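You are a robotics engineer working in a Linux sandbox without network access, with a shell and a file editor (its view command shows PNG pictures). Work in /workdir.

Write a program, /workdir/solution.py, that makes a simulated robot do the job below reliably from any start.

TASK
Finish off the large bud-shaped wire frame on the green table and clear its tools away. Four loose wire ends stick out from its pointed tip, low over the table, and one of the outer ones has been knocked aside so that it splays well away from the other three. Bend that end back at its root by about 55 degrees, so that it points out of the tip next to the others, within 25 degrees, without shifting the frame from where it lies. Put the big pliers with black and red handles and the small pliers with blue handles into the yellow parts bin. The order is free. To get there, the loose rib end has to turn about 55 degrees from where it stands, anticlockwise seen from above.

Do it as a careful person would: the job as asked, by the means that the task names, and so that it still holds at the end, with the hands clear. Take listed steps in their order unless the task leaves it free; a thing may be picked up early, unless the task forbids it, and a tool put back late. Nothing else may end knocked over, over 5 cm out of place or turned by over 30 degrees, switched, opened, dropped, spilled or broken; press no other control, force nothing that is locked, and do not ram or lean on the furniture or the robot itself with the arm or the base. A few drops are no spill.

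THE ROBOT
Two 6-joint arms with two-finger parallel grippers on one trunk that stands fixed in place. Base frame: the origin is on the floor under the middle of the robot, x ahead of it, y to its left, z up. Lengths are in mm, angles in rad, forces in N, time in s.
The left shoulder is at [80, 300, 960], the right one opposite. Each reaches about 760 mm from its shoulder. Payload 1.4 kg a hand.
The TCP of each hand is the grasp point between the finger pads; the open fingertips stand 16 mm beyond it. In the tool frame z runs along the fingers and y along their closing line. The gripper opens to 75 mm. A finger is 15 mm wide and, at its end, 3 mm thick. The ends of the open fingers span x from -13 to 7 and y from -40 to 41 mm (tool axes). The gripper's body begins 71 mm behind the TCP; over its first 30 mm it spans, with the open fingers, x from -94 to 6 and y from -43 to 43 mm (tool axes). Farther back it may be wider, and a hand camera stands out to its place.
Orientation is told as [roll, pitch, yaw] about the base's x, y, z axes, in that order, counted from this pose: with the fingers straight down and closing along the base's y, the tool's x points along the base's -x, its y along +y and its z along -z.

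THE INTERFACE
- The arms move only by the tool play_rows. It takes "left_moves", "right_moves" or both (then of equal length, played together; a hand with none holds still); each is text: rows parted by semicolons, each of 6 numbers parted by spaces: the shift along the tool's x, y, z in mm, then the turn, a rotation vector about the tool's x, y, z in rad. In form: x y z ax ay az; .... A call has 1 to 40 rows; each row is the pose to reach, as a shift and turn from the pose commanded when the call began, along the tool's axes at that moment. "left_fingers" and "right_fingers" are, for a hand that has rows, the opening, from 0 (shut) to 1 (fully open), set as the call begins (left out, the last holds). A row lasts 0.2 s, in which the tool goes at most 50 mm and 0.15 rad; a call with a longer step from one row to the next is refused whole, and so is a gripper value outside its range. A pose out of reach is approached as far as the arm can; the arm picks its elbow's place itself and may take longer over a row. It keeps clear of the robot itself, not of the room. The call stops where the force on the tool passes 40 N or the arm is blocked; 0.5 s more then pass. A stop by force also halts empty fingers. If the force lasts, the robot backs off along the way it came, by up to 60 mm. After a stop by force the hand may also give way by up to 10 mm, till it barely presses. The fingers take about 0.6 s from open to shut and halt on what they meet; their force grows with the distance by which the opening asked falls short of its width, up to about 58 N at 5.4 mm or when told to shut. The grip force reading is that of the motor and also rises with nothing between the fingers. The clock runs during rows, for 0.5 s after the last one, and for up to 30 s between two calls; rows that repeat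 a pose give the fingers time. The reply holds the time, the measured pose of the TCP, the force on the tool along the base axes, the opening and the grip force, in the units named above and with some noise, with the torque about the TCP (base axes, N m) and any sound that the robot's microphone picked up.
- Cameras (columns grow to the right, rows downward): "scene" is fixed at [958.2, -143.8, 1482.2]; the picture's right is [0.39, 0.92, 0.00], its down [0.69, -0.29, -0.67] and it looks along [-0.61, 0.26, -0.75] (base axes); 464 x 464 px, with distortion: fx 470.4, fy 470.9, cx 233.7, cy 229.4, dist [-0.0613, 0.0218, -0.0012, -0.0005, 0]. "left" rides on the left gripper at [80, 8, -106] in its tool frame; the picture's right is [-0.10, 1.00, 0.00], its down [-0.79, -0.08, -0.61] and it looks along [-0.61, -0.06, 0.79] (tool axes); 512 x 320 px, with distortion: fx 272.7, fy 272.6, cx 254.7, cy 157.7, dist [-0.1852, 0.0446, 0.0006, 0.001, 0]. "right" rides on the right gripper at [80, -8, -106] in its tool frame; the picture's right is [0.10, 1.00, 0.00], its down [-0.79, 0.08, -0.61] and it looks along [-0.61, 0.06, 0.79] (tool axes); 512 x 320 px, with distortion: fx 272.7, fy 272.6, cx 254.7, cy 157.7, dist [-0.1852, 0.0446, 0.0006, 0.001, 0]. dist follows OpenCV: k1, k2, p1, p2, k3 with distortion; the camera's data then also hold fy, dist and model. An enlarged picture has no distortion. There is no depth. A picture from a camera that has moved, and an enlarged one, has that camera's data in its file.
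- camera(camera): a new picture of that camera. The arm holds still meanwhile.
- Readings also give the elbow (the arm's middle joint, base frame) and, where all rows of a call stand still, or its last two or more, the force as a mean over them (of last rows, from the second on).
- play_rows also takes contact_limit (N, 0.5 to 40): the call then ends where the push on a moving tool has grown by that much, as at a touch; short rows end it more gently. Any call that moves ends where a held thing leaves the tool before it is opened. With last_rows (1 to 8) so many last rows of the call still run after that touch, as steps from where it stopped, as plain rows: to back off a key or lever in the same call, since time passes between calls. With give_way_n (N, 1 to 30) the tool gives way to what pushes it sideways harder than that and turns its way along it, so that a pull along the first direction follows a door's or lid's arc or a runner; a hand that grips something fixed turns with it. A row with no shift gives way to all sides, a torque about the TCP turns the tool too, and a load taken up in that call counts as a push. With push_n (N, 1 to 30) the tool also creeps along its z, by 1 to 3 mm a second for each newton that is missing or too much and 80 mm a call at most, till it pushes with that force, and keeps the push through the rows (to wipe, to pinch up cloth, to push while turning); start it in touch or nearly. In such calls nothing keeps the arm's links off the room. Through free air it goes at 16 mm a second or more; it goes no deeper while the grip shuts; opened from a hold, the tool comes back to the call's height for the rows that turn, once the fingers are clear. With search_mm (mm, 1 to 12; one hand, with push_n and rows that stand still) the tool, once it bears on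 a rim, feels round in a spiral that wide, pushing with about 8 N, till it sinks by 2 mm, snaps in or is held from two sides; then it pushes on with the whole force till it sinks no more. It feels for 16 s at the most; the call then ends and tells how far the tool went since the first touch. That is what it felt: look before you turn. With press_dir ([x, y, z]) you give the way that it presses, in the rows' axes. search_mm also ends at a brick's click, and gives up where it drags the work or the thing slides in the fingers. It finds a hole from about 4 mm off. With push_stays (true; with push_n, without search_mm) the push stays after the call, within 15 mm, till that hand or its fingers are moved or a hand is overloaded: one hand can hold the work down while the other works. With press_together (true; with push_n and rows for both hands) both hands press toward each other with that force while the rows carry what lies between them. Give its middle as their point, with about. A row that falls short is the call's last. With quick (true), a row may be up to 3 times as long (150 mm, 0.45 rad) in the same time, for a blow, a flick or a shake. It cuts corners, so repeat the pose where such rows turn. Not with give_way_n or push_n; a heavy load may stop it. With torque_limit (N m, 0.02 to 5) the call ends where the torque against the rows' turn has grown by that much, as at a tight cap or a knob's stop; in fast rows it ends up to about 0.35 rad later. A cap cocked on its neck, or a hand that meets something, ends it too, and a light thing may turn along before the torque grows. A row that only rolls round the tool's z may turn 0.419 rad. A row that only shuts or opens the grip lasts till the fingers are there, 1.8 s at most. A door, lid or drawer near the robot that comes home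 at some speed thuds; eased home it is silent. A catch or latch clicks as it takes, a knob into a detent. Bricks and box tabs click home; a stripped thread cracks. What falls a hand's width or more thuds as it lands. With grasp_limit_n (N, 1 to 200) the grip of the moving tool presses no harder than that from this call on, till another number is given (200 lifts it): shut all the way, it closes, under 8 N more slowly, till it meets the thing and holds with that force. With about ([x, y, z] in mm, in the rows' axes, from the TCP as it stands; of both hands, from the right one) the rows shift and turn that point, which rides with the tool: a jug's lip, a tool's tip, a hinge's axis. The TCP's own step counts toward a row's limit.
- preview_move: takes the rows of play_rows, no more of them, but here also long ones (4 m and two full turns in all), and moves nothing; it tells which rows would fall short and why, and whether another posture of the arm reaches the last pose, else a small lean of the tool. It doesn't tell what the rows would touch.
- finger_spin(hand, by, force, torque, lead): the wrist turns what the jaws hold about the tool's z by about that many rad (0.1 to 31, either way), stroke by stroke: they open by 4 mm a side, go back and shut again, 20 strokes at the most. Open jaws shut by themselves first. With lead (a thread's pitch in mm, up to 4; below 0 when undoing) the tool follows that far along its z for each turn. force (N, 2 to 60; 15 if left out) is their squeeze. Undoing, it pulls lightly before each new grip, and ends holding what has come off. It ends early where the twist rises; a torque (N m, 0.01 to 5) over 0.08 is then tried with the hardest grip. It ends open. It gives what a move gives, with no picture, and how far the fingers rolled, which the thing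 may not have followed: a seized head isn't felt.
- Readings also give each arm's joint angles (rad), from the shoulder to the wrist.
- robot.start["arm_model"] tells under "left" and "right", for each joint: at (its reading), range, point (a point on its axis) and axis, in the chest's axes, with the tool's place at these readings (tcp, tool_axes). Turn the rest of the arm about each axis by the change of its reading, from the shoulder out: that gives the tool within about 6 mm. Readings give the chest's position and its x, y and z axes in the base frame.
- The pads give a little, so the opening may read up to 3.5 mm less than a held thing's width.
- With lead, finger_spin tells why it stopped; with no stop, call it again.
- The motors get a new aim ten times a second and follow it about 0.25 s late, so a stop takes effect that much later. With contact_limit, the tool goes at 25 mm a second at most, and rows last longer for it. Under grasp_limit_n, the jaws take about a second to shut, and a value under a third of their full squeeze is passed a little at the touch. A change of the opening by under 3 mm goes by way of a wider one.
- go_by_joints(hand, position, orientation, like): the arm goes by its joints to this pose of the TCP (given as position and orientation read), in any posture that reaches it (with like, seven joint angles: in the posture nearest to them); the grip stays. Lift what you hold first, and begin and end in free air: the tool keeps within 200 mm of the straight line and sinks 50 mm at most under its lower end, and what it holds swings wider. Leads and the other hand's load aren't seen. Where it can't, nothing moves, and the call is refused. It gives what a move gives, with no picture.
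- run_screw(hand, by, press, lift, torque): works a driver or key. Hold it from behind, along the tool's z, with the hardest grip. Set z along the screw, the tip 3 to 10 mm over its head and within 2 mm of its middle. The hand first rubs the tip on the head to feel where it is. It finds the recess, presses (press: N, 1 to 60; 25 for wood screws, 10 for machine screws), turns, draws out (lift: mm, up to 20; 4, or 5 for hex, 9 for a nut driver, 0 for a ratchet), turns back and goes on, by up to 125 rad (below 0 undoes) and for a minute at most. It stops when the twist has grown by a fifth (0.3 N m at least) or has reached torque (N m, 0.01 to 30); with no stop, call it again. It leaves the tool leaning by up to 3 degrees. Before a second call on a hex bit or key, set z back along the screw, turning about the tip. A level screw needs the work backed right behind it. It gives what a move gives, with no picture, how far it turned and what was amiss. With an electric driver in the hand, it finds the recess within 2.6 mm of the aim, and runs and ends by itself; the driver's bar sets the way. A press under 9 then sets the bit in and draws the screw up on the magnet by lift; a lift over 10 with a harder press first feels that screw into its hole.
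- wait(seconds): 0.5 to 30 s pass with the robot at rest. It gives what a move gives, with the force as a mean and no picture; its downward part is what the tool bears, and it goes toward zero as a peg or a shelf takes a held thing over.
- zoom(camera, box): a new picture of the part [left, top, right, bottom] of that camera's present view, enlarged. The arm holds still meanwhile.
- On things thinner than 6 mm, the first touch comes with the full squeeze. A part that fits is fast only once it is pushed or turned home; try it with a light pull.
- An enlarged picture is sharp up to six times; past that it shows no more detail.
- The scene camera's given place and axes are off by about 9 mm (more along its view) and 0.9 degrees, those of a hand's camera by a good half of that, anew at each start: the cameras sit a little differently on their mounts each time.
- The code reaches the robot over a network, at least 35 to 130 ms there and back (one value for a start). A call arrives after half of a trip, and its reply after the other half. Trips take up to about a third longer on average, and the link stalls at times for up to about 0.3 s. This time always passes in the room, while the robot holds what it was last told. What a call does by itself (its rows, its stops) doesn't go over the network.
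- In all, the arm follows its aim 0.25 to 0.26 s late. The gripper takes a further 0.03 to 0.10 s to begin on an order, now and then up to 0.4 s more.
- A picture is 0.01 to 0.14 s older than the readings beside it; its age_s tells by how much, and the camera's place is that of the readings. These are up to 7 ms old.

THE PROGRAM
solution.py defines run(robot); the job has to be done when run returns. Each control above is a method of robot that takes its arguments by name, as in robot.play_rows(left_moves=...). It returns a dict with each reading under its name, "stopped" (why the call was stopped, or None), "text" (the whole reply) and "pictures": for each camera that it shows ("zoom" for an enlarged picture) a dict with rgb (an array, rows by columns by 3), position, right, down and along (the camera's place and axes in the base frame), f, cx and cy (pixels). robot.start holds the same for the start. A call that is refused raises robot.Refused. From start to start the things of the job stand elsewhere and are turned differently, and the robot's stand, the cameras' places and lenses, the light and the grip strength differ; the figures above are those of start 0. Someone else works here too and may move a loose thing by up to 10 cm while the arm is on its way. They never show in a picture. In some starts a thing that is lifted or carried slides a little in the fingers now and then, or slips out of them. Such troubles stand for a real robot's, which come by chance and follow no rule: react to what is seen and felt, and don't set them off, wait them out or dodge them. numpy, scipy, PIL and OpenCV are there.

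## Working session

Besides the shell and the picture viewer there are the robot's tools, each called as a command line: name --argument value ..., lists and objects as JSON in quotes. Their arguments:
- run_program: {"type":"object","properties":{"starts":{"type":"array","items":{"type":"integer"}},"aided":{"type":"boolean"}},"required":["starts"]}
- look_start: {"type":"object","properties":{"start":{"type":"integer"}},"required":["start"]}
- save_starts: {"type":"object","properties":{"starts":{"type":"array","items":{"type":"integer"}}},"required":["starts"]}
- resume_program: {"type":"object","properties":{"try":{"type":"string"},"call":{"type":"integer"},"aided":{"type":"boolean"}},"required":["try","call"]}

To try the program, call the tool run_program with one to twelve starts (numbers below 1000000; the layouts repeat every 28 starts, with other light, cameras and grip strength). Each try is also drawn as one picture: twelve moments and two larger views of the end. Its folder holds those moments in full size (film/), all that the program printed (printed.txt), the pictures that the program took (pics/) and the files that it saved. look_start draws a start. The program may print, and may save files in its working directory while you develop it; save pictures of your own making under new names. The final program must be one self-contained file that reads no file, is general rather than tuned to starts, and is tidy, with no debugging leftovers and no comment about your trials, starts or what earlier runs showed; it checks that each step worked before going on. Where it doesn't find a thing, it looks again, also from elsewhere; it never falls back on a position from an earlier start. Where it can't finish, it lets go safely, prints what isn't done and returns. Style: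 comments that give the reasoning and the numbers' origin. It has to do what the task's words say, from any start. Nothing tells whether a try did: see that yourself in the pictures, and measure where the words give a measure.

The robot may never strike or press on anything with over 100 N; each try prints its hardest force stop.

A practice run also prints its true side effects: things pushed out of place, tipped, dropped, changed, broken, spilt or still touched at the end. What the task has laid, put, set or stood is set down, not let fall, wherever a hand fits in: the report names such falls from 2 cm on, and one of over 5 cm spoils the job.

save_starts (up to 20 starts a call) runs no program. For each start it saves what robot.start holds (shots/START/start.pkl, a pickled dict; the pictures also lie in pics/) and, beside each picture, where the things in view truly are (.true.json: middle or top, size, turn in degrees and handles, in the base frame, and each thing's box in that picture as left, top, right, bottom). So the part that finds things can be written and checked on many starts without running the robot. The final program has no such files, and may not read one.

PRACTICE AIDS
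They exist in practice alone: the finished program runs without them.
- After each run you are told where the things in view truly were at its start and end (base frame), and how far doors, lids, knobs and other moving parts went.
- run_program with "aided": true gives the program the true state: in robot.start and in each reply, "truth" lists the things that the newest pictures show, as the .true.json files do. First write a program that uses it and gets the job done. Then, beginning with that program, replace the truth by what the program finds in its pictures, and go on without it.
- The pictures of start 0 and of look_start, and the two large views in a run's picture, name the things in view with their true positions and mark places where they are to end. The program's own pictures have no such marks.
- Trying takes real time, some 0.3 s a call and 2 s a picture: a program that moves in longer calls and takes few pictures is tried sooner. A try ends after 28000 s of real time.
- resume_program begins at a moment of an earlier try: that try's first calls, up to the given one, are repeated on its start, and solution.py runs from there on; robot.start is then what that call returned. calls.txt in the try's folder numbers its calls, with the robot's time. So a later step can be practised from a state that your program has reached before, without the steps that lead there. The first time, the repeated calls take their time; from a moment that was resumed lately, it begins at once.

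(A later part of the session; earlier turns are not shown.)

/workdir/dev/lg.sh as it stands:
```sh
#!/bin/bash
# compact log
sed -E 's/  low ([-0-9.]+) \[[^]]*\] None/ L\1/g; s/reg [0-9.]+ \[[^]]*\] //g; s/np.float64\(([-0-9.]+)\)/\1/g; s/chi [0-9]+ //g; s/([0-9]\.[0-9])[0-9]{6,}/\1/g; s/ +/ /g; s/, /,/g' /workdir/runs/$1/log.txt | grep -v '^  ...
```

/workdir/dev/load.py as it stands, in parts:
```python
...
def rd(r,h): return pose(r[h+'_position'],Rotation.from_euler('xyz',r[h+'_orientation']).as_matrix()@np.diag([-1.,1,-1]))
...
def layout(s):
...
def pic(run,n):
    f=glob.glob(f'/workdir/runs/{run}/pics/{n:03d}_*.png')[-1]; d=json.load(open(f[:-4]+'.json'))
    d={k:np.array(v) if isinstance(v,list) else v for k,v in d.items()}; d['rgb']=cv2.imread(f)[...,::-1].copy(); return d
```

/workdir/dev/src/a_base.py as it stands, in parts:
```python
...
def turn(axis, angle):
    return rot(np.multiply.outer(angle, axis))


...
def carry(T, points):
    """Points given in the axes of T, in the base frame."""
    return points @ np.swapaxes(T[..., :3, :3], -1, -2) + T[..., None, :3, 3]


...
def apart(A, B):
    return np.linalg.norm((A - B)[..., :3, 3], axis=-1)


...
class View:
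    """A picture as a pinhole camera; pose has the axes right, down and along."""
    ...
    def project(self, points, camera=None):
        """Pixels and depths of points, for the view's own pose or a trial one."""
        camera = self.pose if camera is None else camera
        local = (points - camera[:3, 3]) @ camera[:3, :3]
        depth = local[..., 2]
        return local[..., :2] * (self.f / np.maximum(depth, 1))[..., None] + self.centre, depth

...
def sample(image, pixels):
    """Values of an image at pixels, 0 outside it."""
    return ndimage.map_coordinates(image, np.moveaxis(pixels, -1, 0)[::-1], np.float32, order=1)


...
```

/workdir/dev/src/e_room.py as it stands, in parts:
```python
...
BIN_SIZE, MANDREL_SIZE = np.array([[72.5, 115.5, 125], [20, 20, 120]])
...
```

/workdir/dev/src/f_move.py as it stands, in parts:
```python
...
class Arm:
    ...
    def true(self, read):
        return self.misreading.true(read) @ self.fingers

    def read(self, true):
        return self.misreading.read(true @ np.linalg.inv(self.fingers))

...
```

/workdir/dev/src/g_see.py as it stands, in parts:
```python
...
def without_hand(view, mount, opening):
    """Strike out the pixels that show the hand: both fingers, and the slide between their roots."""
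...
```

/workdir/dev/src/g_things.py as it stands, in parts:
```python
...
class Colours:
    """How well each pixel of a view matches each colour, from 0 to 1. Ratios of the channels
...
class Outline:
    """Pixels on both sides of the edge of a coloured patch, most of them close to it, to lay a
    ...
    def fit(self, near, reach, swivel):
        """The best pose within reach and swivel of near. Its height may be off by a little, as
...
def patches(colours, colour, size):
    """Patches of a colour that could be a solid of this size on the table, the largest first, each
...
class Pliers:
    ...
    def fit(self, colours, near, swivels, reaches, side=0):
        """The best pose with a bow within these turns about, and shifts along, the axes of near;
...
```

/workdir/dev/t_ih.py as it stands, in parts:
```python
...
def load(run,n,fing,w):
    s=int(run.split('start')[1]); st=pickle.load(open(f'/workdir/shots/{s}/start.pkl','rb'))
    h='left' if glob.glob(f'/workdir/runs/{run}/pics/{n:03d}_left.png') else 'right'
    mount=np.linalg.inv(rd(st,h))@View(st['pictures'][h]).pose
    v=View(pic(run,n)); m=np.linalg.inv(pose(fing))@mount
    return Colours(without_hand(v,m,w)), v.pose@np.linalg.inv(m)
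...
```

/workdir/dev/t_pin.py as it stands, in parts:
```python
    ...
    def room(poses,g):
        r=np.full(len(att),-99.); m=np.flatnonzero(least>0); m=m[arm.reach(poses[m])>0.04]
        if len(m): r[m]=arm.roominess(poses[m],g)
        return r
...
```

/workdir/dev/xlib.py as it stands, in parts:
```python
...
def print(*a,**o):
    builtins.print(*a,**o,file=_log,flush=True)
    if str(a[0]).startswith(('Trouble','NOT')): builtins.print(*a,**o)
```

```bash
cd /workdir/dev; cat src/j_stow.py src/k_run.py; cat xlib.py x10.py x13.py
```

```text
# ---------------------------------------------------------------- putting the pliers away

def scan(eyes, hint, dip):
    """Yields the colours of ever new views, each from the hand that is nearer to the place: two of
    where a thing is thought to be, then one each along the near side of the table."""
    places = [(place, 1) for place in grid([400], [150, 400, -100, 550, -300], [TABLE])]
    for place, count in places if hint is None else [(hint[:3, 3], 2), *places]:
        eye = min(eyes, key=lambda eye: np.linalg.norm(place - eye.arm.base))
        for _ in eye.stands(place, (330, 420), 45, dip, count):
            eye.study(carry(eye.room.frame, WIRE), 0.5)
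            yield eye.look()
        eye.arm.park()


def differ(A, B):
    """How far two poses of a hand are apart, with 1 rad counted as 120 mm."""
    return np.linalg.norm(twist_between(A, B) * np.repeat([120, 1], 3))


class Stower:
    """Puts one pair of pliers into the bin. Things may be moved at any time and the pliers may
    slide in the fingers, so every approach ends with a fresh look."""

    def __init__(self, eyes, pliers):
        self.eyes, self.pliers, self.room = eyes, pliers, eyes[0].room
        self.eye = self.arm = self.hold = None  # of the hand at work
        self.grip = None  # that hand in the pliers' axes, while it holds them
        self.home = None  # where it took them from

    def inside_bin(self, lies):
        ends = inside_of(self.room.bin, carry(lies, grid([-60, 60], [0], [0])))
        return (np.abs(ends) < BIN_SIZE * [1, 1, 0.6]).all()

    def see_pliers(self, colours, least):
        """Right fits score 1.3 and more on whole pliers, wrong ones 0.7 at most."""
        pliers, room, fits = self.pliers, self.room, []
        if pliers.pose is not None:
            near = pliers.flat(pliers.pose) @ pliers.bow(0, 0)
            fits.append(pliers.fit(colours, near, [0, 0, 0.2], [25, 25, 14]))
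            if self.inside_bin(pliers.pose):
                # There they may lie aslant, and on the other pair, which spoils their outline.
                near = pliers.pose @ pliers.bow(0, 0)
                found, spread, score = pliers.fit(colours, near, [0.4, 0.2, 0.2], [25, 30, 20])
                fits.append((found, spread, score + 0.3))
        if all(score < 1.2 for _, _, score in fits):
            fits.append(pliers.find(colours))
        found, spread, score = max(fits, key=lambda fit: fit[2])
        print("\nsee", [round(f[2], 2) for f in fits], "spread %.2f" % spread, found[:3, 3].round(), "%.0f" % np.degrees(heading(found)), end=" ")  # DBG
        if score < least:
            return False
        pliers.pose, pliers.spread, pliers.stowed = found, spread, self.inside_bin(found)
        see_mandrel(room, colours)
        return True

    def locate(self):
        """From above all low things, as they may not be where they were."""
        self.room.floor = TABLE + BIN_SIZE[2]
        views = scan(self.eyes, self.pliers.pose, 1.0)
        if not any(self.see_pliers(colours, 1.05) for colours in views):
            raise Trouble(f"the {self.pliers.name} can't be found")
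        self.room.floor = TABLE

    def plan(self, detours):
        """The hand, its hold, what to do with the pliers, and where to leave them if that isn't
        the bin. Where no hand has room both at the pliers and in the bin, they are carried to a
        better spot first, or else dragged there. Each such detour makes the next dearer."""
        pliers, relay, drag = self.pliers, 8 + 10 * detours, 16 + 10 * detours
        plans = [(price, eye, hold, self.bring_to_bin, None) for eye in self.eyes
                 for hold, price in plan_stowing(eye.arm, pliers, False)]
        if all(plan[0] > relay + 1 for plan in plans):
            eye = min(self.eyes, key=lambda eye: apart(pliers.pose, pose(eye.arm.base)))
            for next_eye in self.eyes:
                hold, spot, price = plan_relay(eye.arm, pliers, next_eye.arm)
                plans.append((price + relay, eye, hold, self.carry_to, spot))
        if all(plan[0] > drag + 10 for plan in plans):
            for eye, handle in product(self.eyes, (-1, 0, 1)):
                hold, spot, price = plan_drag(eye.arm, pliers, handle)
                plans.append((price + drag, eye, hold, self.drag_to, spot))
        price, *plan = min(plans, key=lambda plan: plan[0])
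        print("\nplans", [int(p[0]) for p in plans], plan[0].arm.name, plan[1].handle, plan[1].hand[:3, 2].round(2).tolist(), plan[2].__name__, plan[3] is not None and plan[3][:2, 3])  # DBG
        if price > 90 + 10 * detours:
            raise Trouble(f"no hand has room to move the {pliers.name}")
        return plan

    def grasp(self):
        """Whether the pliers are between the fingers; if not, the hand is clear of them again."""
        arm, pliers, hold = self.arm, self.pliers, self.hold
        goal = planned = pliers.pose @ hold.grip(pliers.spread)
        hover = approach(planned)[3]
        arm.grip(hold.opening, grasp_limit_n=200)
        price = room_price(arm, approach(planned[None]), hold.opening, 24, 28)[0]
        arm.go(hover, 25)
        self.eye.study(carry(self.room.frame, WIRE), 0.5)
        for stage in 3, 2:
            arm.settle(approach(goal)[stage], 4)
            seen = self.see_pliers(self.eye.look(), 0.8)
            goal = pliers.pose @ hold.grip(pliers.spread)
            tighter = room_price(arm, approach(goal[None]), hold.opening, 24, 28)[0] > price + 8
            print("tight %.1f" % price, tighter, end=" ")  # DBG
            if not seen or tighter or differ(planned, goal) > 25:
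                arm.glide(hover)
                return False
        above = approach(goal)[1]
        arm.settle(above)
        gone = arm.lower(45)
        print("\npick gone", gone, state(arm.robot))  # DBG
        # The handles are 19 mm high at most: a touch within the first 14 of 26 mm is on them.
        if gone is not None and gone > 14:
            arm.grip(0)
            print("width", arm.reading("grip_width"), arm.reading("grasp_force"))  # DBG
            if 0.6 < arm.reading("grip_width") / hold.width < 1.4:
                self.home = pliers.flat(pliers.pose)
                self.take_up(hold.grip(pliers.spread))
                return True
            arm.grip(hold.opening)
        arm.glide(above, hover, step=10)
        return False

    def lift(self):
        """Whether the pliers hang well, a little over the table. The hand was pressing on that, so
        it takes more than one move to get there."""
        arm = self.arm
        _, above, behind, _ = approach(arm.pose)
        way = [above, behind] if arm.clearance(behind) > 12 else [above]
        self.move(arm.glide(*way, step=10))
        arm.settle(way[-1], 6)
        return self.sit_well(self.eye.look())

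    def take_up(self, grip, swings=(0.0,)):
        """From now on the arm reckons with the pliers, swung about the pads by any of these."""
        centres, radii = self.pliers.balls(self.pliers.spread)
        spins = turn(np.linalg.inv(self.hold.hand)[:3, 1], swings)
        self.grip = grip
        self.arm.load = np.vstack([np.c_[inside_of(grip, centres) @ spin.T, radii, 0 * radii]
                                   for spin in spins])

    def move(self, stopped):
        if stopped:
            raise Trouble(f"the {self.arm.name} hand was stopped: {stopped}")

    def holds(self):
        return self.grip is not None and self.arm.reading("grip_width") > 5

    def sit_well(self, colours):
        """Whether the pliers are much as they were taken. They may have opened, slid along the
        pads, or swung about the line between them."""
        pliers, hold, hand = self.pliers, self.hold, self.arm.pose
        if not self.holds():
            raise Trouble(f"the {pliers.name} slipped out of the hand")
        near = hand @ np.linalg.inv(hold.hand)
        # Their weight can only swing the jaws down. As the fingers hide much of them, a swing has
        # to fit clearly better than none.
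        fits = [pliers.fit(colours, near @ pose(0 * Z, turn(Y, swing)), [0.15, swivel, 0.15],
                           [25, 2, 6], hold.handle)
                for swing, swivel in ((0, 0.08), (0.2, 0.15), (0.6, 0.3), (1.2, 0.3))]
        best = np.argmax([score for _, _, score in fits] - np.array([0, 0.1, 0.15, 0.15]))
        found, spread, score = fits[best]
        print("\nin hand", [round(f[2], 2) for f in fits], "spread %.2f" % spread, (twist_between(np.eye(4), np.linalg.inv(near) @ found @ pliers.bow(hold.handle, spread)) * np.repeat([57.3, 1], 3)).round(1), self.arm.reading("grip_width"), state(self.arm.robot))  # DBG
        if score < 0.55:  # right fits score 0.9 and more
            self.take_up(hold.grip(pliers.spread), (0, 0.4, 0.8, 1.2))
            return False
        pliers.spread = spread
        self.take_up(np.linalg.inv(found) @ hand)
        return best < 2

    def shut(self):
        """Open pliers take too much room in the bin. Their joint is loose: the free handle falls
        shut once it lies uphill by 25 to 35 degrees, so it is tilted by 45."""
        arm = self.arm
        lies = arm.pose @ np.linalg.inv(self.grip)
        x, y, z, yaw = DICE.uniform([-80, -80, -10, -1], [80, 80, 100, 1], (4000, 4)).T
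        level = pose(lies[:3, 3]) @ lying(x, y, heading(lies) + yaw, z)
        poses = arm.nearest_free(level @ pose(0 * Z, turn(X, -0.8 * self.hold.handle)) @ self.grip, 25)
        if len(poses):
            arm.go(poses[0], 25)

    def let_go(self, *way_out):
        """Open by 9 mm a side, as there may be no more room, and leave."""
        arm, pliers = self.arm, self.pliers
        pliers.pose = arm.pose @ np.linalg.inv(self.grip)
        arm.grip(min(arm.reading("grip_width") + 18, OPEN))
        self.grip, arm.load = None, arm.load[:0]
        self.move(arm.glide(*way_out, step=10))

    def lay_down(self, spot):
        """Pliers that hang from the fingers touch with their jaws first, and swing up about them."""
        arm, pliers = self.arm, self.pliers
        goal = spot @ self.hold.grip(pliers.spread)
        above = approach(goal)[1]
        sag = carry(spot - goal @ np.linalg.inv(self.grip), 100 * pliers.scale * X)[0]
        first = pose(sag * (sag[2] > 10)) @ above
        if apart(arm.pose, above) > 30:
            arm.go(pose(20 * Z) @ first, 20)
            self.move(arm.glide(first, step=6))
        arm.settle(above, 4)
        gone = arm.lower(60)
        print("\nlaid", gone, state(arm.robot))  # DBG
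        self.let_go(*approach(arm.pose)[1:])

    def set_in_bin(self):
        """Whether the pliers were set down in the bin; if not, they are still in the hand."""
        arm, pliers, room, aim = self.arm, self.pliers, self.room, OVER_BIN
        for _ in range(6):
            if pliers.spread > 0.12:
                self.shut()
                if not self.sit_well(self.eye.look()):
                    return False
            spread = pliers.spread
            end, price = plan_placing(arm, self.hold, self.grip)
            print("placing", round(price, 1), end[:3, 3].round(), "lean %.0f" % np.degrees(end[2, 1]))  # DBG
            if price > 40:
                return False
            planned = room.bin @ pose(aim[0]) @ end @ self.grip
            arm.go(planned, 25)
            arm.settle(planned, 4)
            colours = self.eye.look()
            if not self.sit_well(colours):
                return False
            if not follow_bin(room, colours):
                raise Trouble("the parts bin isn't where it was")
            way = room.bin @ pose(aim) @ end @ self.grip
            print("hover", (twist_between(planned, way[0]) * np.repeat([57.3, 1], 3)).round(1), "believed", (np.linalg.inv(room.bin) @ arm.pose @ np.linalg.inv(self.grip))[:3, 3].round(1))  # DBG
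            if differ(planned, way[0]) > 22 or pliers.spread > spread + 0.08:
                continue
            if self.descend(way):
                self.let_go(*way[-2::-1])
                arm.grip(OPEN)  # for a free view of them
                return True
            # High up it was the back wall that they met, low down the front: aim away from it.
            aim = aim + (-8 if arm.pose[2, 3] - way[-1][2, 3] > 90 else 8) * Y
            back = [at for at in way[:0:-1] if at[2, 3] > arm.pose[2, 3] - 5]
            self.move(arm.glide(*back, way[0], step=10))
        return False

    def descend(self, way):
        """In short moves, so that landing on a rim is felt before it presses. Whether the pliers
        then bear on the floor, or on the other pair, which is 19 mm thick."""
        arm = self.arm
        arm.settle(way[0])
        for a, b in zip(way[:3], way[1:4]):
            for goal in steps_between(a, b, 20):
                for _ in range(2):  # the first try may go into the joints' friction
                    self.move(arm.glide(goal, step=6))
                    print("  d", twist_between(arm.pose, goal)[3:].round().astype(int), end="")  # DBG
                    if arm.pose[2, 3] - goal[2, 3] < 8:
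                        break
                else:
                    return False
        arm.lower(60)
        print("\nabove the floor", (arm.pose - way[-1])[:3, 3].round(1), state(arm.robot))  # DBG
        return arm.pose[2, 3] - way[-1][2, 3] < 30

    def bring_to_bin(self, _):
        if not (self.lift() and self.set_in_bin()):
            self.lay_down(self.home)

    def carry_to(self, spot):
        self.lay_down(spot if self.lift() else self.home)

    def drag_to(self, spot):
        """With the fingertips 6 mm off the cloth, in short moves, and no farther if they catch."""
        arm = self.arm
        first = pose(6 * Z) @ arm.pose
        arm.settle(first)
        for goal in steps_between(first, spot @ np.linalg.inv(self.home) @ first, 25):
            self.move(arm.glide(goal, step=6))
            print("  g", twist_between(arm.pose, goal)[3:].round().astype(int), end="")  # DBG
            if apart(arm.pose, goal) > 18:
                break
        arm.lower(25)
        print("\ndragged", state(arm.robot))  # DBG
        self.let_go(*approach(arm.pose)[1:])

    def stow(self):
        pliers, room = self.pliers, self.room
        room.target, moves = pliers, 0
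        self.locate()
        for _ in range(10):
            if pliers.stowed:
                return
            self.eye, self.hold, act, spot = self.plan(moves)
            self.arm = self.eye.arm
            for arm in set(room.arms) - {self.arm}:
                arm.park()
            if self.grasp():
                act(spot)
                moves += 1
            if not self.see_pliers(self.eye.look(), 0.95):
                self.locate()
        if not pliers.stowed:
            raise Trouble(f"the {pliers.name} are still outside the bin")

    def make_safe(self):
        """After trouble: pliers that are still held go back on the table."""
        if self.holds():
            try:
                self.lay_down(self.home)
            except Trouble:
                if self.holds():
                    self.arm.lower(300)
                    self.let_go(pose(100 * Z) @ self.arm.pose)
        if self.grip is not None:
            self.let_go(self.arm.pose)


# ---------------------------------------------------------------- the whole job

class Job:
    def __init__(self, robot):
        self.robot, self.room = robot, Room()
        self.eyes = [Eye(Arm(robot, name, self.room)) for name in ("left", "right")]
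        # The big pair's grips are red for their first 33 mm, the small pair's blue all along.
        self.room.pliers = [Pliers("big pliers", 1.0, "red", -5), Pliers("blue pliers", 0.8, "blue", -110)]
        self.stowers = [Stower(self.eyes, pliers) for pliers in self.room.pliers]

    def survey(self):
        """Find the frame from the scene camera, with the arms elsewhere if they hide it, and get
        a first idea of the rest."""
        room = self.room
        for radius, swing, height in (None,) * 3, (330, 0.3, 1000), (230, -0.6, 1060), (250, 0.5, 1100):
            for arm in room.arms if radius else []:
                axes = turn(Z, swing * arm.side)
                arm.glide(pose([*(arm.base + radius * axes[:, 0])[:2], height], axes @ turn(Y, np.pi)))
            wide = self.robot.camera(camera="scene")["pictures"]["scene"]
            found = find_frame(self.robot, wide)
            if found:
                break
        else:
            raise Trouble("the wire frame can't be found")
        room.frame, correction = found
        for arm in room.arms:
            arm.misreading = Misreading(arm.base)  # it is told relative to the frame
        view = View(wide)
        view.pose = correction @ view.pose
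        colours = Colours(view)
        see_bin(room, colours)
        see_mandrel(room, colours)
        for pliers in room.pliers:
            found, spread, score = pliers.find(colours)
            if score > (0.6 if pliers.pose is None else 0.9) and not pliers.stowed:
                pliers.pose, pliers.spread = found, spread
        print("\nsurvey", room.frame[:2, 3].round(), [None if T is None else (T[:2, 3].round().tolist(), round(np.degrees(heading(T)))) for T in (room.bin, room.mandrel, *(p.pose for p in room.pliers))])  # DBG

    def get_ready(self):
        """Survey the table, set both arms right, and look at the bin till its front is known."""
        room = self.room
        room.floor = TABLE + BIN_SIZE[2]
        self.survey()
        for eye in self.eyes:
            eye.calibrate()
            eye.arm.park()
        views = scan(self.eyes, room.bin, 0.7)
        if not any(see_bin(room, colours) and room.knows_front for colours in views):
            raise Trouble("the parts bin can't be found")
        for arm in room.arms:
            arm.park()
        room.floor = TABLE

    def bend(self):
        left, right = self.eyes
        self.room.target = None
        left.arm.park()
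        Bender(right).bend(Holder(left))

    def clear_hands(self):
        for stower in self.stowers:
            stower.make_safe()
        for arm in self.room.arms:
            arm.leave_frame()
            if self.room.frame is not None:
                arm.park()


def run(robot):
    job = Job(robot)
    steps = [(f"The {stower.pliers.name} are not in the bin", stower.stow) for stower in job.stowers]
    steps.append(("The wire end is not bent back", job.bend))
    steps = steps[STEPS]  # DBG
    ready = False
    for failure, step in steps:
        for _ in range(6):
            try:
                if not ready:
                    job.get_ready()
                step()
                ready = True
            except (Trouble, robot.Refused) as trouble:
                print(f"Trouble: {trouble}.")
                ready = False
            try:
                job.clear_hands()
            except (Trouble, robot.Refused) as trouble:
                print(f"Trouble: {trouble}.")
            if ready:
                break
        else:
            print(f"NOT DONE: {failure}.")


np.set_printoptions(suppress=True,precision=1,linewidth=200)
def state(robot):
    if 'truth' not in robot.start: return ''
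    out={}; T={}
    for t in robot.camera(camera=CAM[0]).get('truth',[]):
        T[t['name']]=t
        if 'loose' in t['name'] and abs(t['now'])>1.5: out[t['name'][14:]]=(round(55-t['now'],1),*map(int,t['pivot'])) if t['name']=='loose rib end' else t['now']
    for n,k in(('combination pliers',12.5),('small blue pliers',10),('parts bin',0)):
        if n in T and not BEND[0]:
            t=T[n]; a=np.radians(t['yaw']); c=np.array(t['centre'])+k*np.array([-np.sin(a),np.cos(a),0]); out[n[:4]]=(*map(int,c),int(t['yaw']),int(t['tilt']))
    return out
CAM=['left']; BEND=[0]
_play=Arm.play
_mv=open('moves.txt','w')
def _p(self,rp,**o):
    CAM[0]=self.name; a=self.read_pose; l=self.lead.copy(); r=_play(self,rp,**o)
    q0,qg,q1=joints_for(self.base,np.array([a,rp[-1],self.read_pose]))
    _mv.write(repr([self.name,float(self.reply['time_s']),len(rp),*(np.round(v,4).tolist() for v in(q0,qg,q1,l,twist_between(self.read_pose,rp[-1])[3:],self.reading('ft_force'))),r])+'\n'); _mv.flush()
    import traceback
    for t in self.reply.get('truth',[]):
        if 'end' in t['name'] and 'loose' not in t['name'] and 'upright' not in t['name'] and t['name'] not in _was:
            _was[t['name']]=(*t['centre'],None); open('ends.txt','a').write('%s %s %s\n'%(t['name'],t['pivot'],t['centre']))
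        if t['name'] in('large wire frame','parts bin','thick wooden mandrel','raised wire end tip'):
            v=(*t['centre'],t.get('yaw') and t['yaw']%360)
            if _was.get(t['name'],v)!=v: print('\nMOVED',t['name'],_was[t['name']],v,self.reply['time_s'],[f.name for f in traceback.extract_stack()[-5:-1]])
            _was[t['name']]=v
    return r
_was={}
Arm.play=_p
_bend=Job.bend
def _b(self):
    BEND[0]=1; return _bend(self)
Job.bend=_b
# keep the tool's reply short: the log goes to a file
import builtins
_log=open('log.txt','w')
def print(*a,**o):
    builtins.print(*a,**o,file=_log,flush=True)
    if str(a[0]).startswith(('Trouble','NOT')): builtins.print(*a,**o)
STEPS=slice(0,3)
STEPS=slice(0,1)
_run=run
def run(robot):
    robot.start['pictures']={n:robot.camera(camera=n)['pictures'][n] for n in('left','right','scene')}
    _run(robot)
```

```bash
cd /workdir; dev/lg.sh 035_start27 420 | head -70
```

```text
scene share 0.44
bin 0.038 0.122 True [372. -92. 729.] 179 mandrel 0.616 [160. 668.] 
survey [658. 127.] [([372.0,-92.0],179),None,([454.0,213.0],-154),([396.0,473.0],-8)]
fingers [-2.9 -1. -5.4] 0.64
fingers [-7.1 1.5 0.8] 0.8
bin 0.052 0.150 True [366. -91. 722.] 179 
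see [1.74] spread 0.00 [448. 214. 735.] -153 mandrel 0.050 [471. 523.] 
plans [1074,129,1052,161,1167,1061,1186,1061,134,157,120,20,148,161,21,174] left 0 [-0.54,-0.03,-0.84] drag_to [405.4 315.3]
see [1.54] spread 0.04 [449. 209. 727.] -154 tight 0.1 False 
see [1.54] spread 0.02 [447. 213. 727.] -152 tight 0.1 False L7.5 L8.5 L6.8 L5.1 L0.3
pick gone 28.2 {'comb': (429,213,728,-152,0),'smal': (373,472,727,-3,0),'part': (352,-90,782,-180,0)}
width 29.7 52.9
MOVED large wire frame (639.0,134.0,870.0,180.0) (639.0,135.0,870.0,180.0) 273.0 ['run','stow','drag_to','glide']
MOVED raised wire end tip (547.0,207.0,987.0,None) (548.0,208.0,987.0,None) 273.0 ['run','stow','drag_to','glide']
 g [-2 7 2]
MOVED raised wire end tip (548.0,208.0,987.0,None) (550.0,217.0,987.0,None) 275.2 ['run','stow','drag_to','glide']
MOVED large wire frame (639.0,135.0,870.0,180.0) (639.0,140.0,870.0,178.0) 275.2 ['run','stow','drag_to','glide']
 g [-4 -4 -8]Trouble: the left hand was stopped: stopped in row 1 (left hand): the held thing left the tool; the commanded pose is now the measured one.
scene share 0.18
scene share 0.17
scene share 0.44
bin 0.055 0.108 True [372. -92. 728.] 179 mandrel 0.603 [212. 658.] 
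survey [658. 133.] [([372.0,-92.0],179),([471.0,523.0],-38),([455.0,232.0],-159),([407.0,462.0],-9)]
bin 0.037 0.146 True [367. -90. 723.] 178 
see [1.71] spread 0.02 [452. 235. 732.] -159 mandrel 0.070 [471. 524.] 
plans [1118,127,1094,162,1141,1061,1152,1061,132,156,115,20,148,879,20,203] left 0 [-0.64,0.06,-0.76] drag_to [400.7 314.7]
see [1.05,1.06] spread 0.03 [435. 230. 734.] -158 tight 0.1 False 
see [1.0,1.0] spread 0.01 [429. 229. 733.] -158 tight 0.1 False L8.0 L7.9 L7.8 L6.0 L1.3
pick gone 30.9 {'comb': (431,235,728,-158,0),'smal': (373,472,727,-3,0),'part': (352,-90,782,-180,0)}
width 30.7 0.0
 g [-2 3 0] g [-3 2 -1] g [-6 2 -3] g [-3 0 -2] g [-4 2 -2] g [-4 1 -2] g [-3 1 -2] g [-3 0 -2] L0.9
MOVED raised wire end tip (550.0,217.0,987.0,None) (555.0,219.0,987.0,None) 466.7 ['stow','drag_to','lower','glide']
MOVED large wire frame (639.0,140.0,870.0,178.0) (641.0,140.0,870.0,176.0) 466.7 ['stow','drag_to','lower','glide']
 L3.1 L1.2
dragged {'comb': (436,272,729,177,2),'smal': (373,472,727,-3,0),'part': (352,-90,782,-180,0)}
MOVED raised wire end tip (555.0,219.0,987.0,None) (556.0,220.0,987.0,None) 469.4 ['stow','drag_to','let_go','grip']
MOVED large wire frame (641.0,140.0,870.0,176.0) (642.0,140.0,870.0,176.0) 469.4 ['stow','drag_to','let_go','grip']
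see [0.29,1.15] spread 0.09 [454. 270. 735.] 177 mandrel 0.148 [229. 600.] 
plans [1281,120,1269,148,1061,1061,1061,1061,134,136,41,29,147,888,35,173] left 0 [-0.47,0.05,-0.88] drag_to [422.2 358. ]
see [1.47] spread 0.00 [445. 275. 739.] 175 mandrel 0.323 [ 760. -443.] tight 0.0 False 
see [1.38] spread 0.04 [453. 271. 728.] 173 tight 0.0 False L6.8 L8.4 L7.0 L5.2 L0.7
pick gone 28.1 {'comb': (438,274,728,177,0),'smal': (373,472,727,-3,0),'part': (352,-90,782,-180,0)}
width 29.5 53.1
 g [4 7 1] g [3 2 2] g [4 2 1] g [2 1 1] L3.6 L5.7 L0.9
dragged {'comb': (407,368,728,177,1),'smal': (373,472,727,-3,0),'part': (352,-90,782,-180,0)}
see [1.33] spread 0.05 [423. 365. 729.] 174 mandrel 0.058 [470. 522.] 
plans [1213,2,1241,6,1061,1061,1061,1061] left -1.0 [-0.32,0.0,-0.95] bring_to_bin False
see [1.6] spread 0.01 [427. 362. 730.] 177 mandrel 0.042 [463. 521.] tight 0.0 False 
see [1.49] spread 0.00 [426. 361. 730.] 176 mandrel 0.034 [461. 519.] tight 0.0 False L8.6 L7.8 L7.7 L3.4 L0.2
pick gone 27.7 {'': (0.0,625,-14,756),'comb': (407,368,728,177,0),'smal': (373,472,727,-3,0),'part': (352,-90,782,-180,0)}
width 15.9 52.8
in hand [1.37,1.3,1.13,1.05] spread 0.11 [-7.2 -0. -1.5 2.8 0.2 1.4] 15.9 {'': (0.0,625,-14,756),'comb': (396,371,775,175,0),'smal': (373,472,727,-3,0),'part': (352,-90,782,-180,0)}
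placing 9.9 [26. -1. 16.] lean 2
WAY 50 
in hand [1.51,1.5,1.28,1.09] spread 0.02 [-2.9 1.4 -1.9 2.6 -0.1 -0.3] 15.8 {'': (0.0,625,-14,756),'comb': (327,-54,874,88,3),'smal': (373,472,727,-3,0),'part': (352,-90,782,-180,0)}
bin 0.012 [ 368. -105. 724.] hover [ 1.1 -4.5 -0.5 -2.7 -16.3 3.2] believed [ 20.7 -41.5 155.6]
 d [-1 0 0] d [1 1 0] d [1 1 2] d [1 1 1] d [1 1 2] d [0 0 1] d [ 1 -1 4] L11.3 L12.2 L4.6 L-0.0
above the floor [-2.6 -3.4 3.8] {'': (0.0,625,-14,756),'comb': (323,-96,736,87,8),'smal': (373,472,727,-3,0),'part': (352,-90,782,-180,0)}
see [0.91,1.23] spread 0.07 [ 342. -115. 738.] 84 
```

View /workdir/runs/035_start27/film.png

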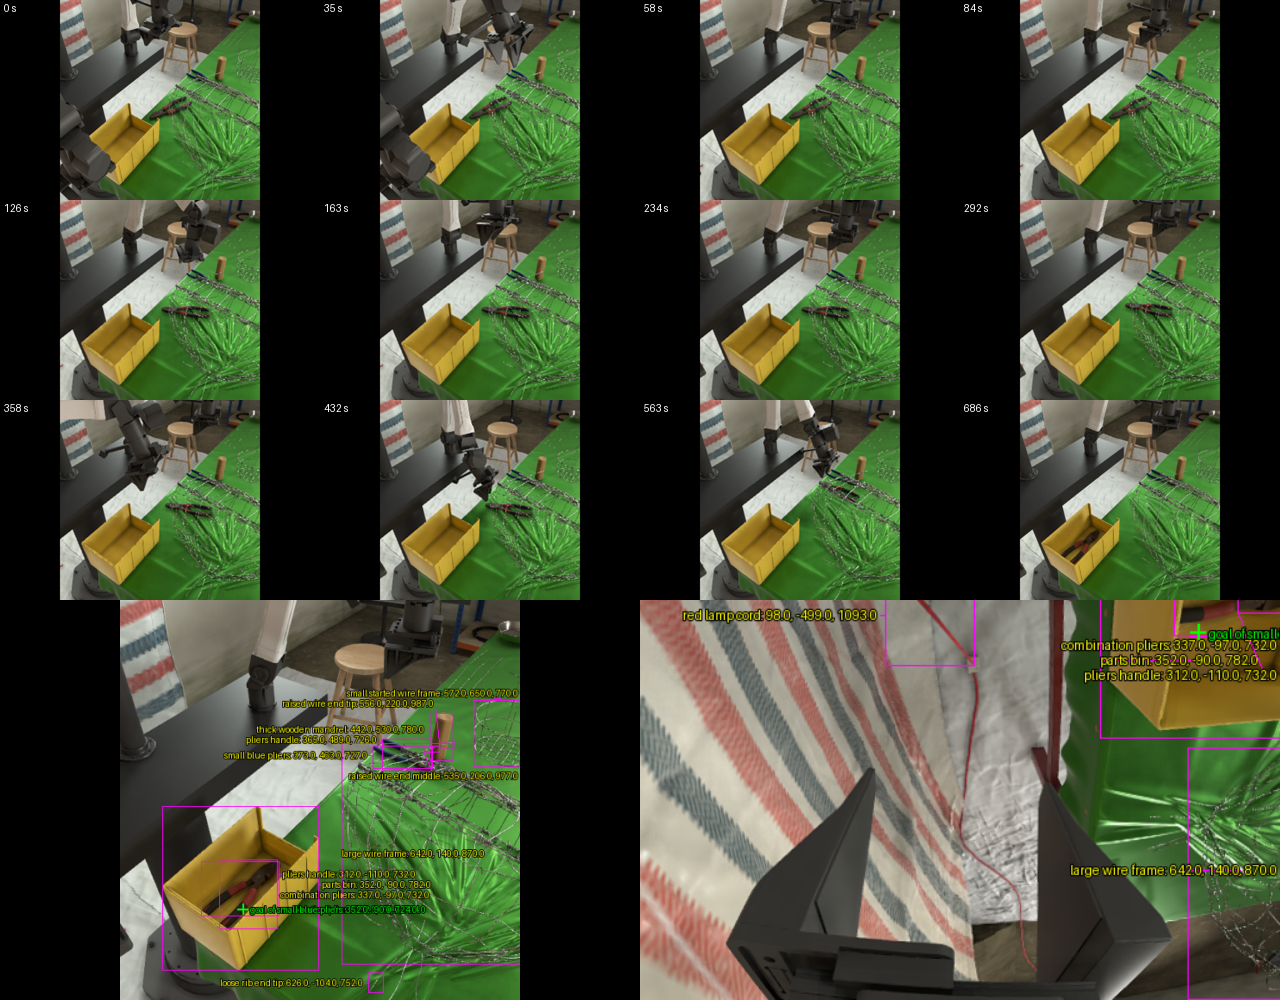

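```bash
cd /workdir; for d in runs/02[5-9]_* runs/03*; do [ -f $d/log.txt ] && echo -n "$(basename $d): " && grep -o "mandrel 0\.[0-2][0-9]* \[[^]]*\]" $d/log.txt | sed 's/mandrel //; s/\. */ /2g; s/  */ /g' | tr '\n' ';' | cut -c1-420; echo; done | grep -v '^$' | tail -32
```

```text
025_start22: 
026_start1: 
026_start22: 
026_start5: 
029_start2: 0.059 [539 534 ];0.063 [534 546 ];0.007 [531 538 ];
029_start25: 0.038 [400 446 ];0.048 [398 446 ];0.063 [397 446 ];0.035 [396 445 ];0.004 [405 453 ];
029_start27: 0.055 [476 514 ];0.052 [476 525 ];0.066 [472 523 ];0.058 [475 525 ];0.048 [469 518 ];0.043 [469 531 ];0.201 [356 256 ];0.071 [467 516 ];0.081 [467 519 ];0.035 [476 527 ];0.068 [470 528 ];0.045 [466 521 ];
029_start9: 0.130 [479 630 ];0.058 [478 635 ];0.138 [474 632 ];0.045 [469 628 ];0.043 [470 630 ];0.104 [471 631 ];0.051 [469 634 ];0.140 [471 634 ];0.072 [470 628 ];0.114 [468 633 ];0.042 [470 638 ];0.092 [468 630 ];0.037 [467 640 ];0.058 [469 635 ];0.113 [472 633 ];0.057 [472 629 ];0.026 [475 644 ];0.043 [473 636 ];0.127 [471 635 ];0.051 [473 637 ];0.009 [477 647 ];0.013 [477 645 ];0.109 [470 634 ];
030_start12: 0.052 [499 485 ];0.047 [501 488 ];0.037 [485 502 ];0.099 [287 276 ];0.052 [498 488 ];0.089 [503 486 ];0.080 [503 486 ];0.297 [219 251 ];0.178 [242 229 ];0.025 [554 624 ];
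030_start27: 0.054 [475 514 ];0.043 [474 523 ];0.070 [478 524 ];0.031 [476 523 ];0.058 [471 528 ];0.058 [464 522 ];
030_start9: 0.135 [475 632 ];0.048 [476 632 ];0.051 [475 632 ];0.111 [477 638 ];0.056 [474 640 ];
034_start34: 0.047 [543 487 ];0.056 [549 491 ];0.033 [543 487 ];0.198 [264 551 ];
034_start38: 0.142 [513 440 ];0.020 [512 442 ];0.048 [519 475 ];0.081 [525 498 ];0.029 [510 441 ];0.014 [503 436 ];
034_start48: 0.078 [471 478 ];0.008 [470 481 ];0.062 [468 477 ];
034_start52: 0.046 [549 439 ];0.052 [554 441 ];0.134 [552 440 ];
034_start55: 0.043 [436 546 ];0.046 [440 546 ];0.117 [443 545 ];0.142 [481 569 ];0.037 [435 547 ];0.045 [441 552 ];0.122 [437 548 ];0.107 [438 548 ];0.037 [435 548 ];0.062 [440 549 ];0.093 [438 547 ];0.086 [441 549 ];
035_start27: 0.050 [471 523 ];0.070 [471 524 ];0.148 [229 600 ];0.058 [470 522 ];0.042 [463 521 ];0.034 [461 519 ];
```

```bash
cd /workdir; cat dev/t_mv.py | head -60; cat dev/fake.py | head -70; cat dev/ed.py
```

```text
exec(open('/workdir/dev/fake.py').read())
seed=int(sys.argv[1]); G=np.random.default_rng(seed); n=0
while n<int(sys.argv[2]):
    s=int(G.integers(28)); room,rb,L,R,T,C=world(s)
    if room.bin is None or any(p.pose is None for p in room.pliers): continue
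    k=int(G.integers(2)); p=room.pliers[k]; room.target=p
    if k: room.pliers[0].pose=None
    a=G.uniform(0,7); p.pose=nudged(p.pose,np.r_[0,0,G.uniform(-1,1),G.uniform(60,100)*np.r_[np.cos(a),np.sin(a)],0]); p.spread=G.choice([0.05,0.05,0.3])
    c,r=p.balls(p.spread)
    if (room.distance(carry(p.pose,c))-r).min()<2 or p.pose[0,3]<C[0]-330: continue
    n+=1; t0=time.time(); rel=inside_of(room.frame,p.pose[:3,3])[:2].round()
    best=min(pr for arm in(L,R) for h,pr in plan_stowing(arm,p,False)); o='%2d %-4s %s %4.0f direct %.0f'%(s,p.name,rel,np.degrees(heading(p.pose)),best)
    if best>9:
        rl=min(plan_relay(L,p,arm)[2] for arm in(L,R)); o+=' relay %.0f'%rl
        if min(best,rl+8)>20:
            for LEAN in(0.01,0.45):
                o+=' | drag '+' '.join('%.0f'%plan_drag(L,p,h)[2] for h in(-1,1,0))
            o+=' R '+' '.join('%.0f'%plan_drag(R,p,h)[2] for h in(-1,1,0))
    print(o,'%.0fs'%(time.time()-t0),flush=True)
exec(open('/workdir/dev/load.py').read())
class Fake:
    def __init__(s,start):
        s.start=pickle.load(open(f'/workdir/shots/{start}/start.pkl','rb')); s.cmd={h:rd(s.start,h) for h in('left','right')}; s.w={'left':75,'right':75}; s.rows=0; s.calls=0
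    def play_rows(s,**kw):
        s.calls+=1
        for h in s.cmd:
            if h+'_moves' in kw:
                R=np.array([r.split() for r in kw[h+'_moves'].split(';')],float); s.rows+=len(R)
                d=np.diff(np.vstack([0*R[:1],R]),axis=0); assert np.linalg.norm(d[:,:3],axis=1).max()<50 and np.linalg.norm(d[:,3:],axis=1).max()<0.15,(d.round(2))
                s.cmd[h]=s.cmd[h]@pose(R[-1,:3],rot(R[-1,3:]))
            if h+'_fingers' in kw: s.w[h]=75*kw[h+'_fingers']
        r={'stopped':None}
        for h in s.cmd:
            r[h+'_position']=s.cmd[h][:3,3]; r[h+'_orientation']=Rotation.from_matrix(s.cmd[h][:3,:3]*[-1,1,-1]).as_euler('xyz'); r[h+'_grip_width']=s.w[h]; r[h+'_grasp_force']=0
        return r
def state(r): return ''
def world(s):
    room,T,C=layout(s); rb=Fake(s); return room,rb,Arm(rb,'left',room),Arm(rb,'right',room),T,C
def sub(f,a,b,n=1):
    p='/workdir/dev/src/'+f; s=open(p).read(); assert s.count(a)==n,(f,a,s.count(a)); open(p,'w').write(s.replace(a,b))
```

```bash
cd /workdir; grep -n -B2 -A3 "554. *624" runs/030_start12/log.txt | cut -c1-300; python3 - <<'E'
import json,glob
for s in range(28):
    try: T=json.load(open(glob.glob(f'/workdir/shots/{s}/pics/*scene*.true.json')[0]))
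    except Exception as e: print(s,e); continue
    T=T if isinstance(T,list) else T.get('things',T)
    d={t['name']:t for t in T}
    f=d['large wire frame']['centre']; m=d.get('thick wooden mandrel')
    print(s,f[:2],m and (m['centre'][:2],round(m['centre'][0]-f[0]),round(m['centre'][1]-f[1])),end=' | ')
print([t['name'] for t in T])
E
```

```text
38-
39-see [np.float64(1.73)] spread 0.12 [351. 140. 725.] -103 mandrel 0.297 [219. 251.] 
40:see [np.float64(1.66)] spread 0.13 [349. 140. 726.] -103 mandrel 0.178 [242. 229.] mandrel 0.025 [554. 624.]   low 5.7 [0.7 0.1 1.8] None  low 9.6 [ 0.3 -0.2  0.6] None  low 10.8 [-1.5 -3.   2. ] None  low 0.5 [-0.9 -1.   4.4] None
41-pick gone 26.5929527159293 {'comb': (399, -137, 732, -86, 0), 'smal': (356, 127, 727, -98, 0), 'part': (364, -142, 782, -3, 0)}
42-width 12.2 57.1
43-
0 [681.0, 84.0] ([485.0, 480.0], -196, 396) | 1 [736.0, 84.0] ([540.0, 480.0], -196, 396) | Traceback (most recent call last):
  File "<stdin>", line 7, in <module>
KeyError: 'large wire frame'
```

```bash
cd /workdir; python3 - <<'E'
import json,glob
names={}
for s in range(28):
    d={}
    for f in glob.glob(f'/workdir/shots/{s}/pics/*.true.json'):
        T=json.load(open(f)); T=T if isinstance(T,list) else T.get('things',T)
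        d.update({t['name']:t for t in T})
    if 'large wire frame' not in d: continue
    f=d['large wire frame']['centre']
    for n,t in d.items():
        if 'centre' in t: names.setdefault(n,[]).append((s,round(t['centre'][0]-f[0]),round(t['centre'][1]-f[1]),round(t['centre'][2]),t.get('size')))
for n,v in names.items():
    xs=[a[1] for a in v]; ys=[a[2] for a in v]
    print(n,len(v),min(xs),max(xs),min(ys),max(ys),v[0][3:],)
print([a for a in names['thick wooden mandrel'] if a[0]==12])
E
grep -h -i "mandrel" runs/030_start12/*.txt | grep -v "^see" | head -5 | cut -c1-300; ls runs/030_start12
```

```text
combination pliers 21 -359 -270 -12 130 (728, [210.0, 48.0, 19.0])
small blue pliers 21 -355 -130 244 386 (727, [168.0, 39.0, 15.0])
pliers handle 21 -378 -121 -28 355 (726, None)
parts bin 21 -318 -241 -334 -223 (782, [150.0, 235.0, 125.0])
thick wooden mandrel 21 -196 -196 395 397 (780, [40.0, 40.0, 120.0])
upright wire end tip 18 -153 21 429 604 (879, None)
loose rib end tip 9 -59 61 -251 -173 (760, None)
large wire frame 21 0 0 0 0 (870, [439.0, 385.0, 301.0])
loose rib end middle 7 -34 48 -209 -164 (761, None)
small started wire frame 16 -66 -66 516 517 (770, [174.0, 173.0, 102.0])
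upright wire end middle 13 -151 19 431 536 (849, None)
red lamp cord 11 -596 -532 -745 -609 (1093, None)
upright wire end 9 -150 -46 432 600 (829, None)
long hooked wire end middle 3 161 161 33 33 (955, None)
long hooked wire end tip 3 161 161 31 31 (963, None)
raised wire end middle 3 -110 -110 58 58 (977, None)
raised wire end tip 4 -91 -91 73 73 (987, None)
short hooked wire end middle 2 76 76 6 6 (988, None)
short hooked wire end tip 3 87 87 5 5 (997, None)
[]
bin 0.102 0.137 True [ 365. -136.  715.] -4 mandrel 0.052 [499. 485.] 
calls.txt
film
film.png
log.txt
moves.txt
pics
printed.txt
solution.py
```

```bash
cd /workdir; cat dev/load.py; ls runs/030_start12/pics | head -8; ls runs/030_start12/pics | wc -l
```

```text
import pickle,json,time,sys,glob
exec(''.join(open(f).read() for f in sorted(glob.glob('/workdir/dev/src/*.py'))))
np.set_printoptions(suppress=True,precision=2,linewidth=160)
def rd(r,h): return pose(r[h+'_position'],Rotation.from_euler('xyz',r[h+'_orientation']).as_matrix()@np.diag([-1.,1,-1]))
def truth(s):
    T={}
    for f in('scene','left','right'):
        for t in json.load(open(f'/workdir/shots/{s}/pics/000_{f}.true.json'))['things']: T[t['name']]=t
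    return T
_ff=frame_field(); frame_field=lambda:_ff
def layout(s):
    T={}
    for k in(s%28,s%28+28):
        if k<32: T.update(truth(k))
    if 'large wire frame' in T: C=np.array(T['large wire frame']['centre'][:2])
    elif 'thick wooden mandrel' in T: C=np.array(T['thick wooden mandrel']['centre'][:2])-[-196,396]
    else: C=np.array({2:(706,134),7:(732,126),12:(684,84),15:(732,96),22:(648,150),23:(666,144),10:(683,34)}[s%28],float)
    r=Room(); r.frame=lying(*C,0)
    if 'parts bin' in T: b=T['parts bin']; r.bin=lying(*b['centre'][:2],np.radians(b['yaw']))
    r.mandrel=lying(*(C+[-196,396]),0)
    for n,p in {'combination pliers':Pliers('big',1,'red',-5),'small blue pliers':Pliers('blue',.8,'blue',-110)}.items():
        if n in T: p.pose=lying(*T[n]['centre'][:2],np.radians(T[n]['yaw']),720+p.rest)@pose([0,12.5*p.scale,0])
        r.pliers.append(p)
    return r,T,C
def pic(run,n):
    f=glob.glob(f'/workdir/runs/{run}/pics/{n:03d}_*.png')[-1]; d=json.load(open(f[:-4]+'.json'))
    d={k:np.array(v) if isinstance(v,list) else v for k,v in d.items()}; d['rgb']=cv2.imread(f)[...,::-1].copy(); return d
000_left.json
000_left.png
000_right.json
000_right.png
000_scene.json
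000_scene.png
001_scene.json
001_scene.png
92
```

```bash
cd /workdir; cat > dev/t_man.py <<'E'
exec(open('/workdir/dev/load.py').read())
for run in sys.argv[1:]:
    s=int(run.split('start')[1]); room,T,C=layout(s); print(run,room.mandrel[:2,3])
    st=pickle.load(open(f'/workdir/shots/{s%28}/start.pkl','rb'))
    for f in sorted(glob.glob(f'/workdir/runs/{run}/pics/*.png')):
        n=int(f.split('/')[-1][:3]); cam=f.split('_')[-1][:-4]
        if cam=='zoom' or n==0: continue
        d=pic(run,n); v=View(d)
        if cam!='scene':
            mount=np.linalg.inv(rd(st,cam))@View(st['pictures'][cam]).pose; without_hand(v,mount,40)
        c=Colours(v)
        for patch,rough in patches(c,c.wood,MANDREL_SIZE):
            if room.bin is None or apart(rough,room.bin)>250:
                found,m=Outline(c,c.wood,patch,mandrel_cover).fit(rough,50,0.8)
                if m<0.2:
                    ring=carry(found,40*turn(Z,np.arange(0,6.2,0.2))[:,0])
                    print('  ',n,cam,'%.3f'%m,(found-room.mandrel)[:3,3].round(),'cloth %.2f'%sample(c.cloth,v.project(ring)[0]).mean(),flush=True)
E
(OMP_NUM_THREADS=1 timeout 500 python3 dev/t_man.py 030_start12 034_start38 034_start34 > /tmp/a.txt 2>&1 & OMP_NUM_THREADS=1 timeout 500 python3 dev/t_man.py 034_start55 035_start27 > /tmp/b.txt 2>&1; wait); cat /tmp/a.txt /tmp/b.txt
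```

```text
030_start12 [488. 480.]
   1 scene 0.058 [-0.  4.  0.] cloth 0.81
   42 left 0.075 [-30.  14.  -1.] cloth 0.58
   42 left 0.107 [-114. -364.    0.] cloth 0.73
   52 right 0.043 [-10.  22.   1.] cloth 0.79
   72 right 0.044 [-214.   87.   -0.] cloth 0.00
   72 right 0.077 [-168. -199.    0.] cloth 0.26
   73 right 0.134 [-205.   62.   -0.] cloth 0.00
   73 right 0.063 [-162. -203.   -0.] cloth 0.35
   81 right 0.098 [-197. -206.   -0.] cloth 0.07
   82 right 0.111 [-201. -187.   -0.] cloth 0.08
   107 right 0.107 [-201. -169.   -0.] cloth 0.35
   115 left 0.043 [-13.   5.  -1.] cloth 0.81
   120 left 0.117 [-6.  0.  2.] cloth 0.77
   120 left 0.042 [ 335. -167.    0.] cloth 0.70
   123 left 0.128 [-5.  2. -2.] cloth 0.78
   130 left 0.048 [-2.  7. -4.] cloth 0.59
   136 left 0.117 [-8.  4.  0.] cloth 0.78
   137 left 0.127 [-7.  4.  0.] cloth 0.78
   147 left 0.175 [-209. -306.   -0.] cloth 0.10
   166 right 0.187 [-238. -275.   -0.] cloth 0.19
   184 right 0.043 [-1. 23.  1.] cloth 0.31
   185 right 0.077 [-5. 15. -1.] cloth 0.29
   212 right 0.122 [-196. -210.   -0.] cloth 0.27
034_start38 [487. 430.]
   1 scene 0.116 [12.  5. -4.] cloth 0.81
   51 left 0.029 [ 2.  0. -0.] cloth 0.55
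   51 left 0.133 [-125. -331.    0.] cloth 0.60
   64 right 0.048 [19. 28. -1.] cloth 0.63
   68 right 0.078 [23. 41.  1.] cloth 0.44
   84 right 0.018 [27. 33. -0.] cloth 0.44
   85 right 0.018 [27. 33. -0.] cloth 0.44
   124 left 0.054 [-3.  3.  1.] cloth 0.72
   131 left 0.041 [-19. -21.   0.] cloth 0.26
   151 left 0.125 [ 45. -49.  -2.] cloth 0.65
   152 left 0.119 [ 47. -32.   0.] cloth 0.48
   237 right 0.163 [ 136. -479.    0.] cloth 0.95
034_start34 [548. 480.]
   1 scene 0.049 [-0.  2. -1.] cloth 0.82
   42 left 0.065 [-22.   5.  -5.] cloth 0.81
   124 left 0.086 [ 4. 11.  2.] cloth 0.40
034_start55 [442. 530.]
   1 scene 0.043 [23.  3. -1.] cloth 0.83
   36 right 0.045 [-45.  22.   0.] cloth 0.51
   44 left 0.043 [-38.  -3.  -1.] cloth 0.82
   81 left 0.056 [ -55. -996.   -0.] cloth 0.00
   82 left 0.078 [  -52. -1001.     0.] cloth 0.00
   132 left 0.133 [-13.  12.   3.] cloth 0.45
   135 left 0.126 [28. 42.  0.] cloth 0.29
   149 scene 0.043 [24.  3. -7.] cloth 0.82
   178 right 0.067 [-37.  14.  -1.] cloth 0.75
   178 right 0.142 [407. 109.  -0.] cloth 0.92
   184 right 0.094 [-32. -12. -10.] cloth 0.64
   190 left 0.050 [-12.   3.   0.] cloth 0.52
   199 left 0.130 [-14.  13.   2.] cloth 0.45
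   203 left 0.123 [-11.  16.   1.] cloth 0.42
   216 left 0.096 [ 7. 30. -0.] cloth 0.37
   217 left 0.117 [-6. 21. -0.] cloth 0.40
   224 scene 0.043 [17.  8.  1.] cloth 0.84
   246 right 0.116 [351. -24.   0.] cloth 0.53
   253 left 0.069 [-22.   1.   1.] cloth 0.80
   261 left 0.120 [-15.  15.   2.] cloth 0.48
   265 left 0.101 [-15.  16.   3.] cloth 0.42
   274 left 0.150 [-17.  11.   0.] cloth 0.35
   279 left 0.122 [-11.  16.   0.] cloth 0.43
   280 left 0.091 [-8. 17. -0.] cloth 0.42
   357 right 0.173 [ 309. -151.   -0.] cloth 0.86
   357 right 0.141 [302. -55.   1.] cloth 0.70
   359 right 0.175 [ 310. -279.   -1.] cloth 0.77
   359 right 0.132 [289. -82.  -0.] cloth 0.64
   361 right 0.089 [ 326. -244.   -0.] cloth 0.60
   361 right 0.087 [291. -74.  -0.] cloth 0.64
   363 right 0.175 [ 280. -330.   -0.] cloth 0.69
   363 right 0.100 [ 265. -136.    1.] cloth 0.60
   376 right 0.034 [ 418. -179.    0.] cloth 0.82
   390 right 0.186 [ 183. -388.   -0.] cloth 0.71
035_start27 [442. 530.]
   69 left 0.058 [ 3. 12. -1.] cloth 0.62
   111 left 0.068 [-9.  6. -0.] cloth 0.81
   182 left 0.080 [-11.   6.  -0.] cloth 0.81
   182 left 0.171 [ -75. -267.    8.] cloth 0.77
   256 left 0.138 [-6. 14.  4.] cloth 0.81
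   264 left 0.083 [-8.  3.  2.] cloth 0.81
   267 left 0.088 [-5. -1.  0.] cloth 0.61
   283 left 0.083 [-4. -0.  0.] cloth 0.61
   284 left 0.082 [-4. -1.  0.] cloth 0.61
```

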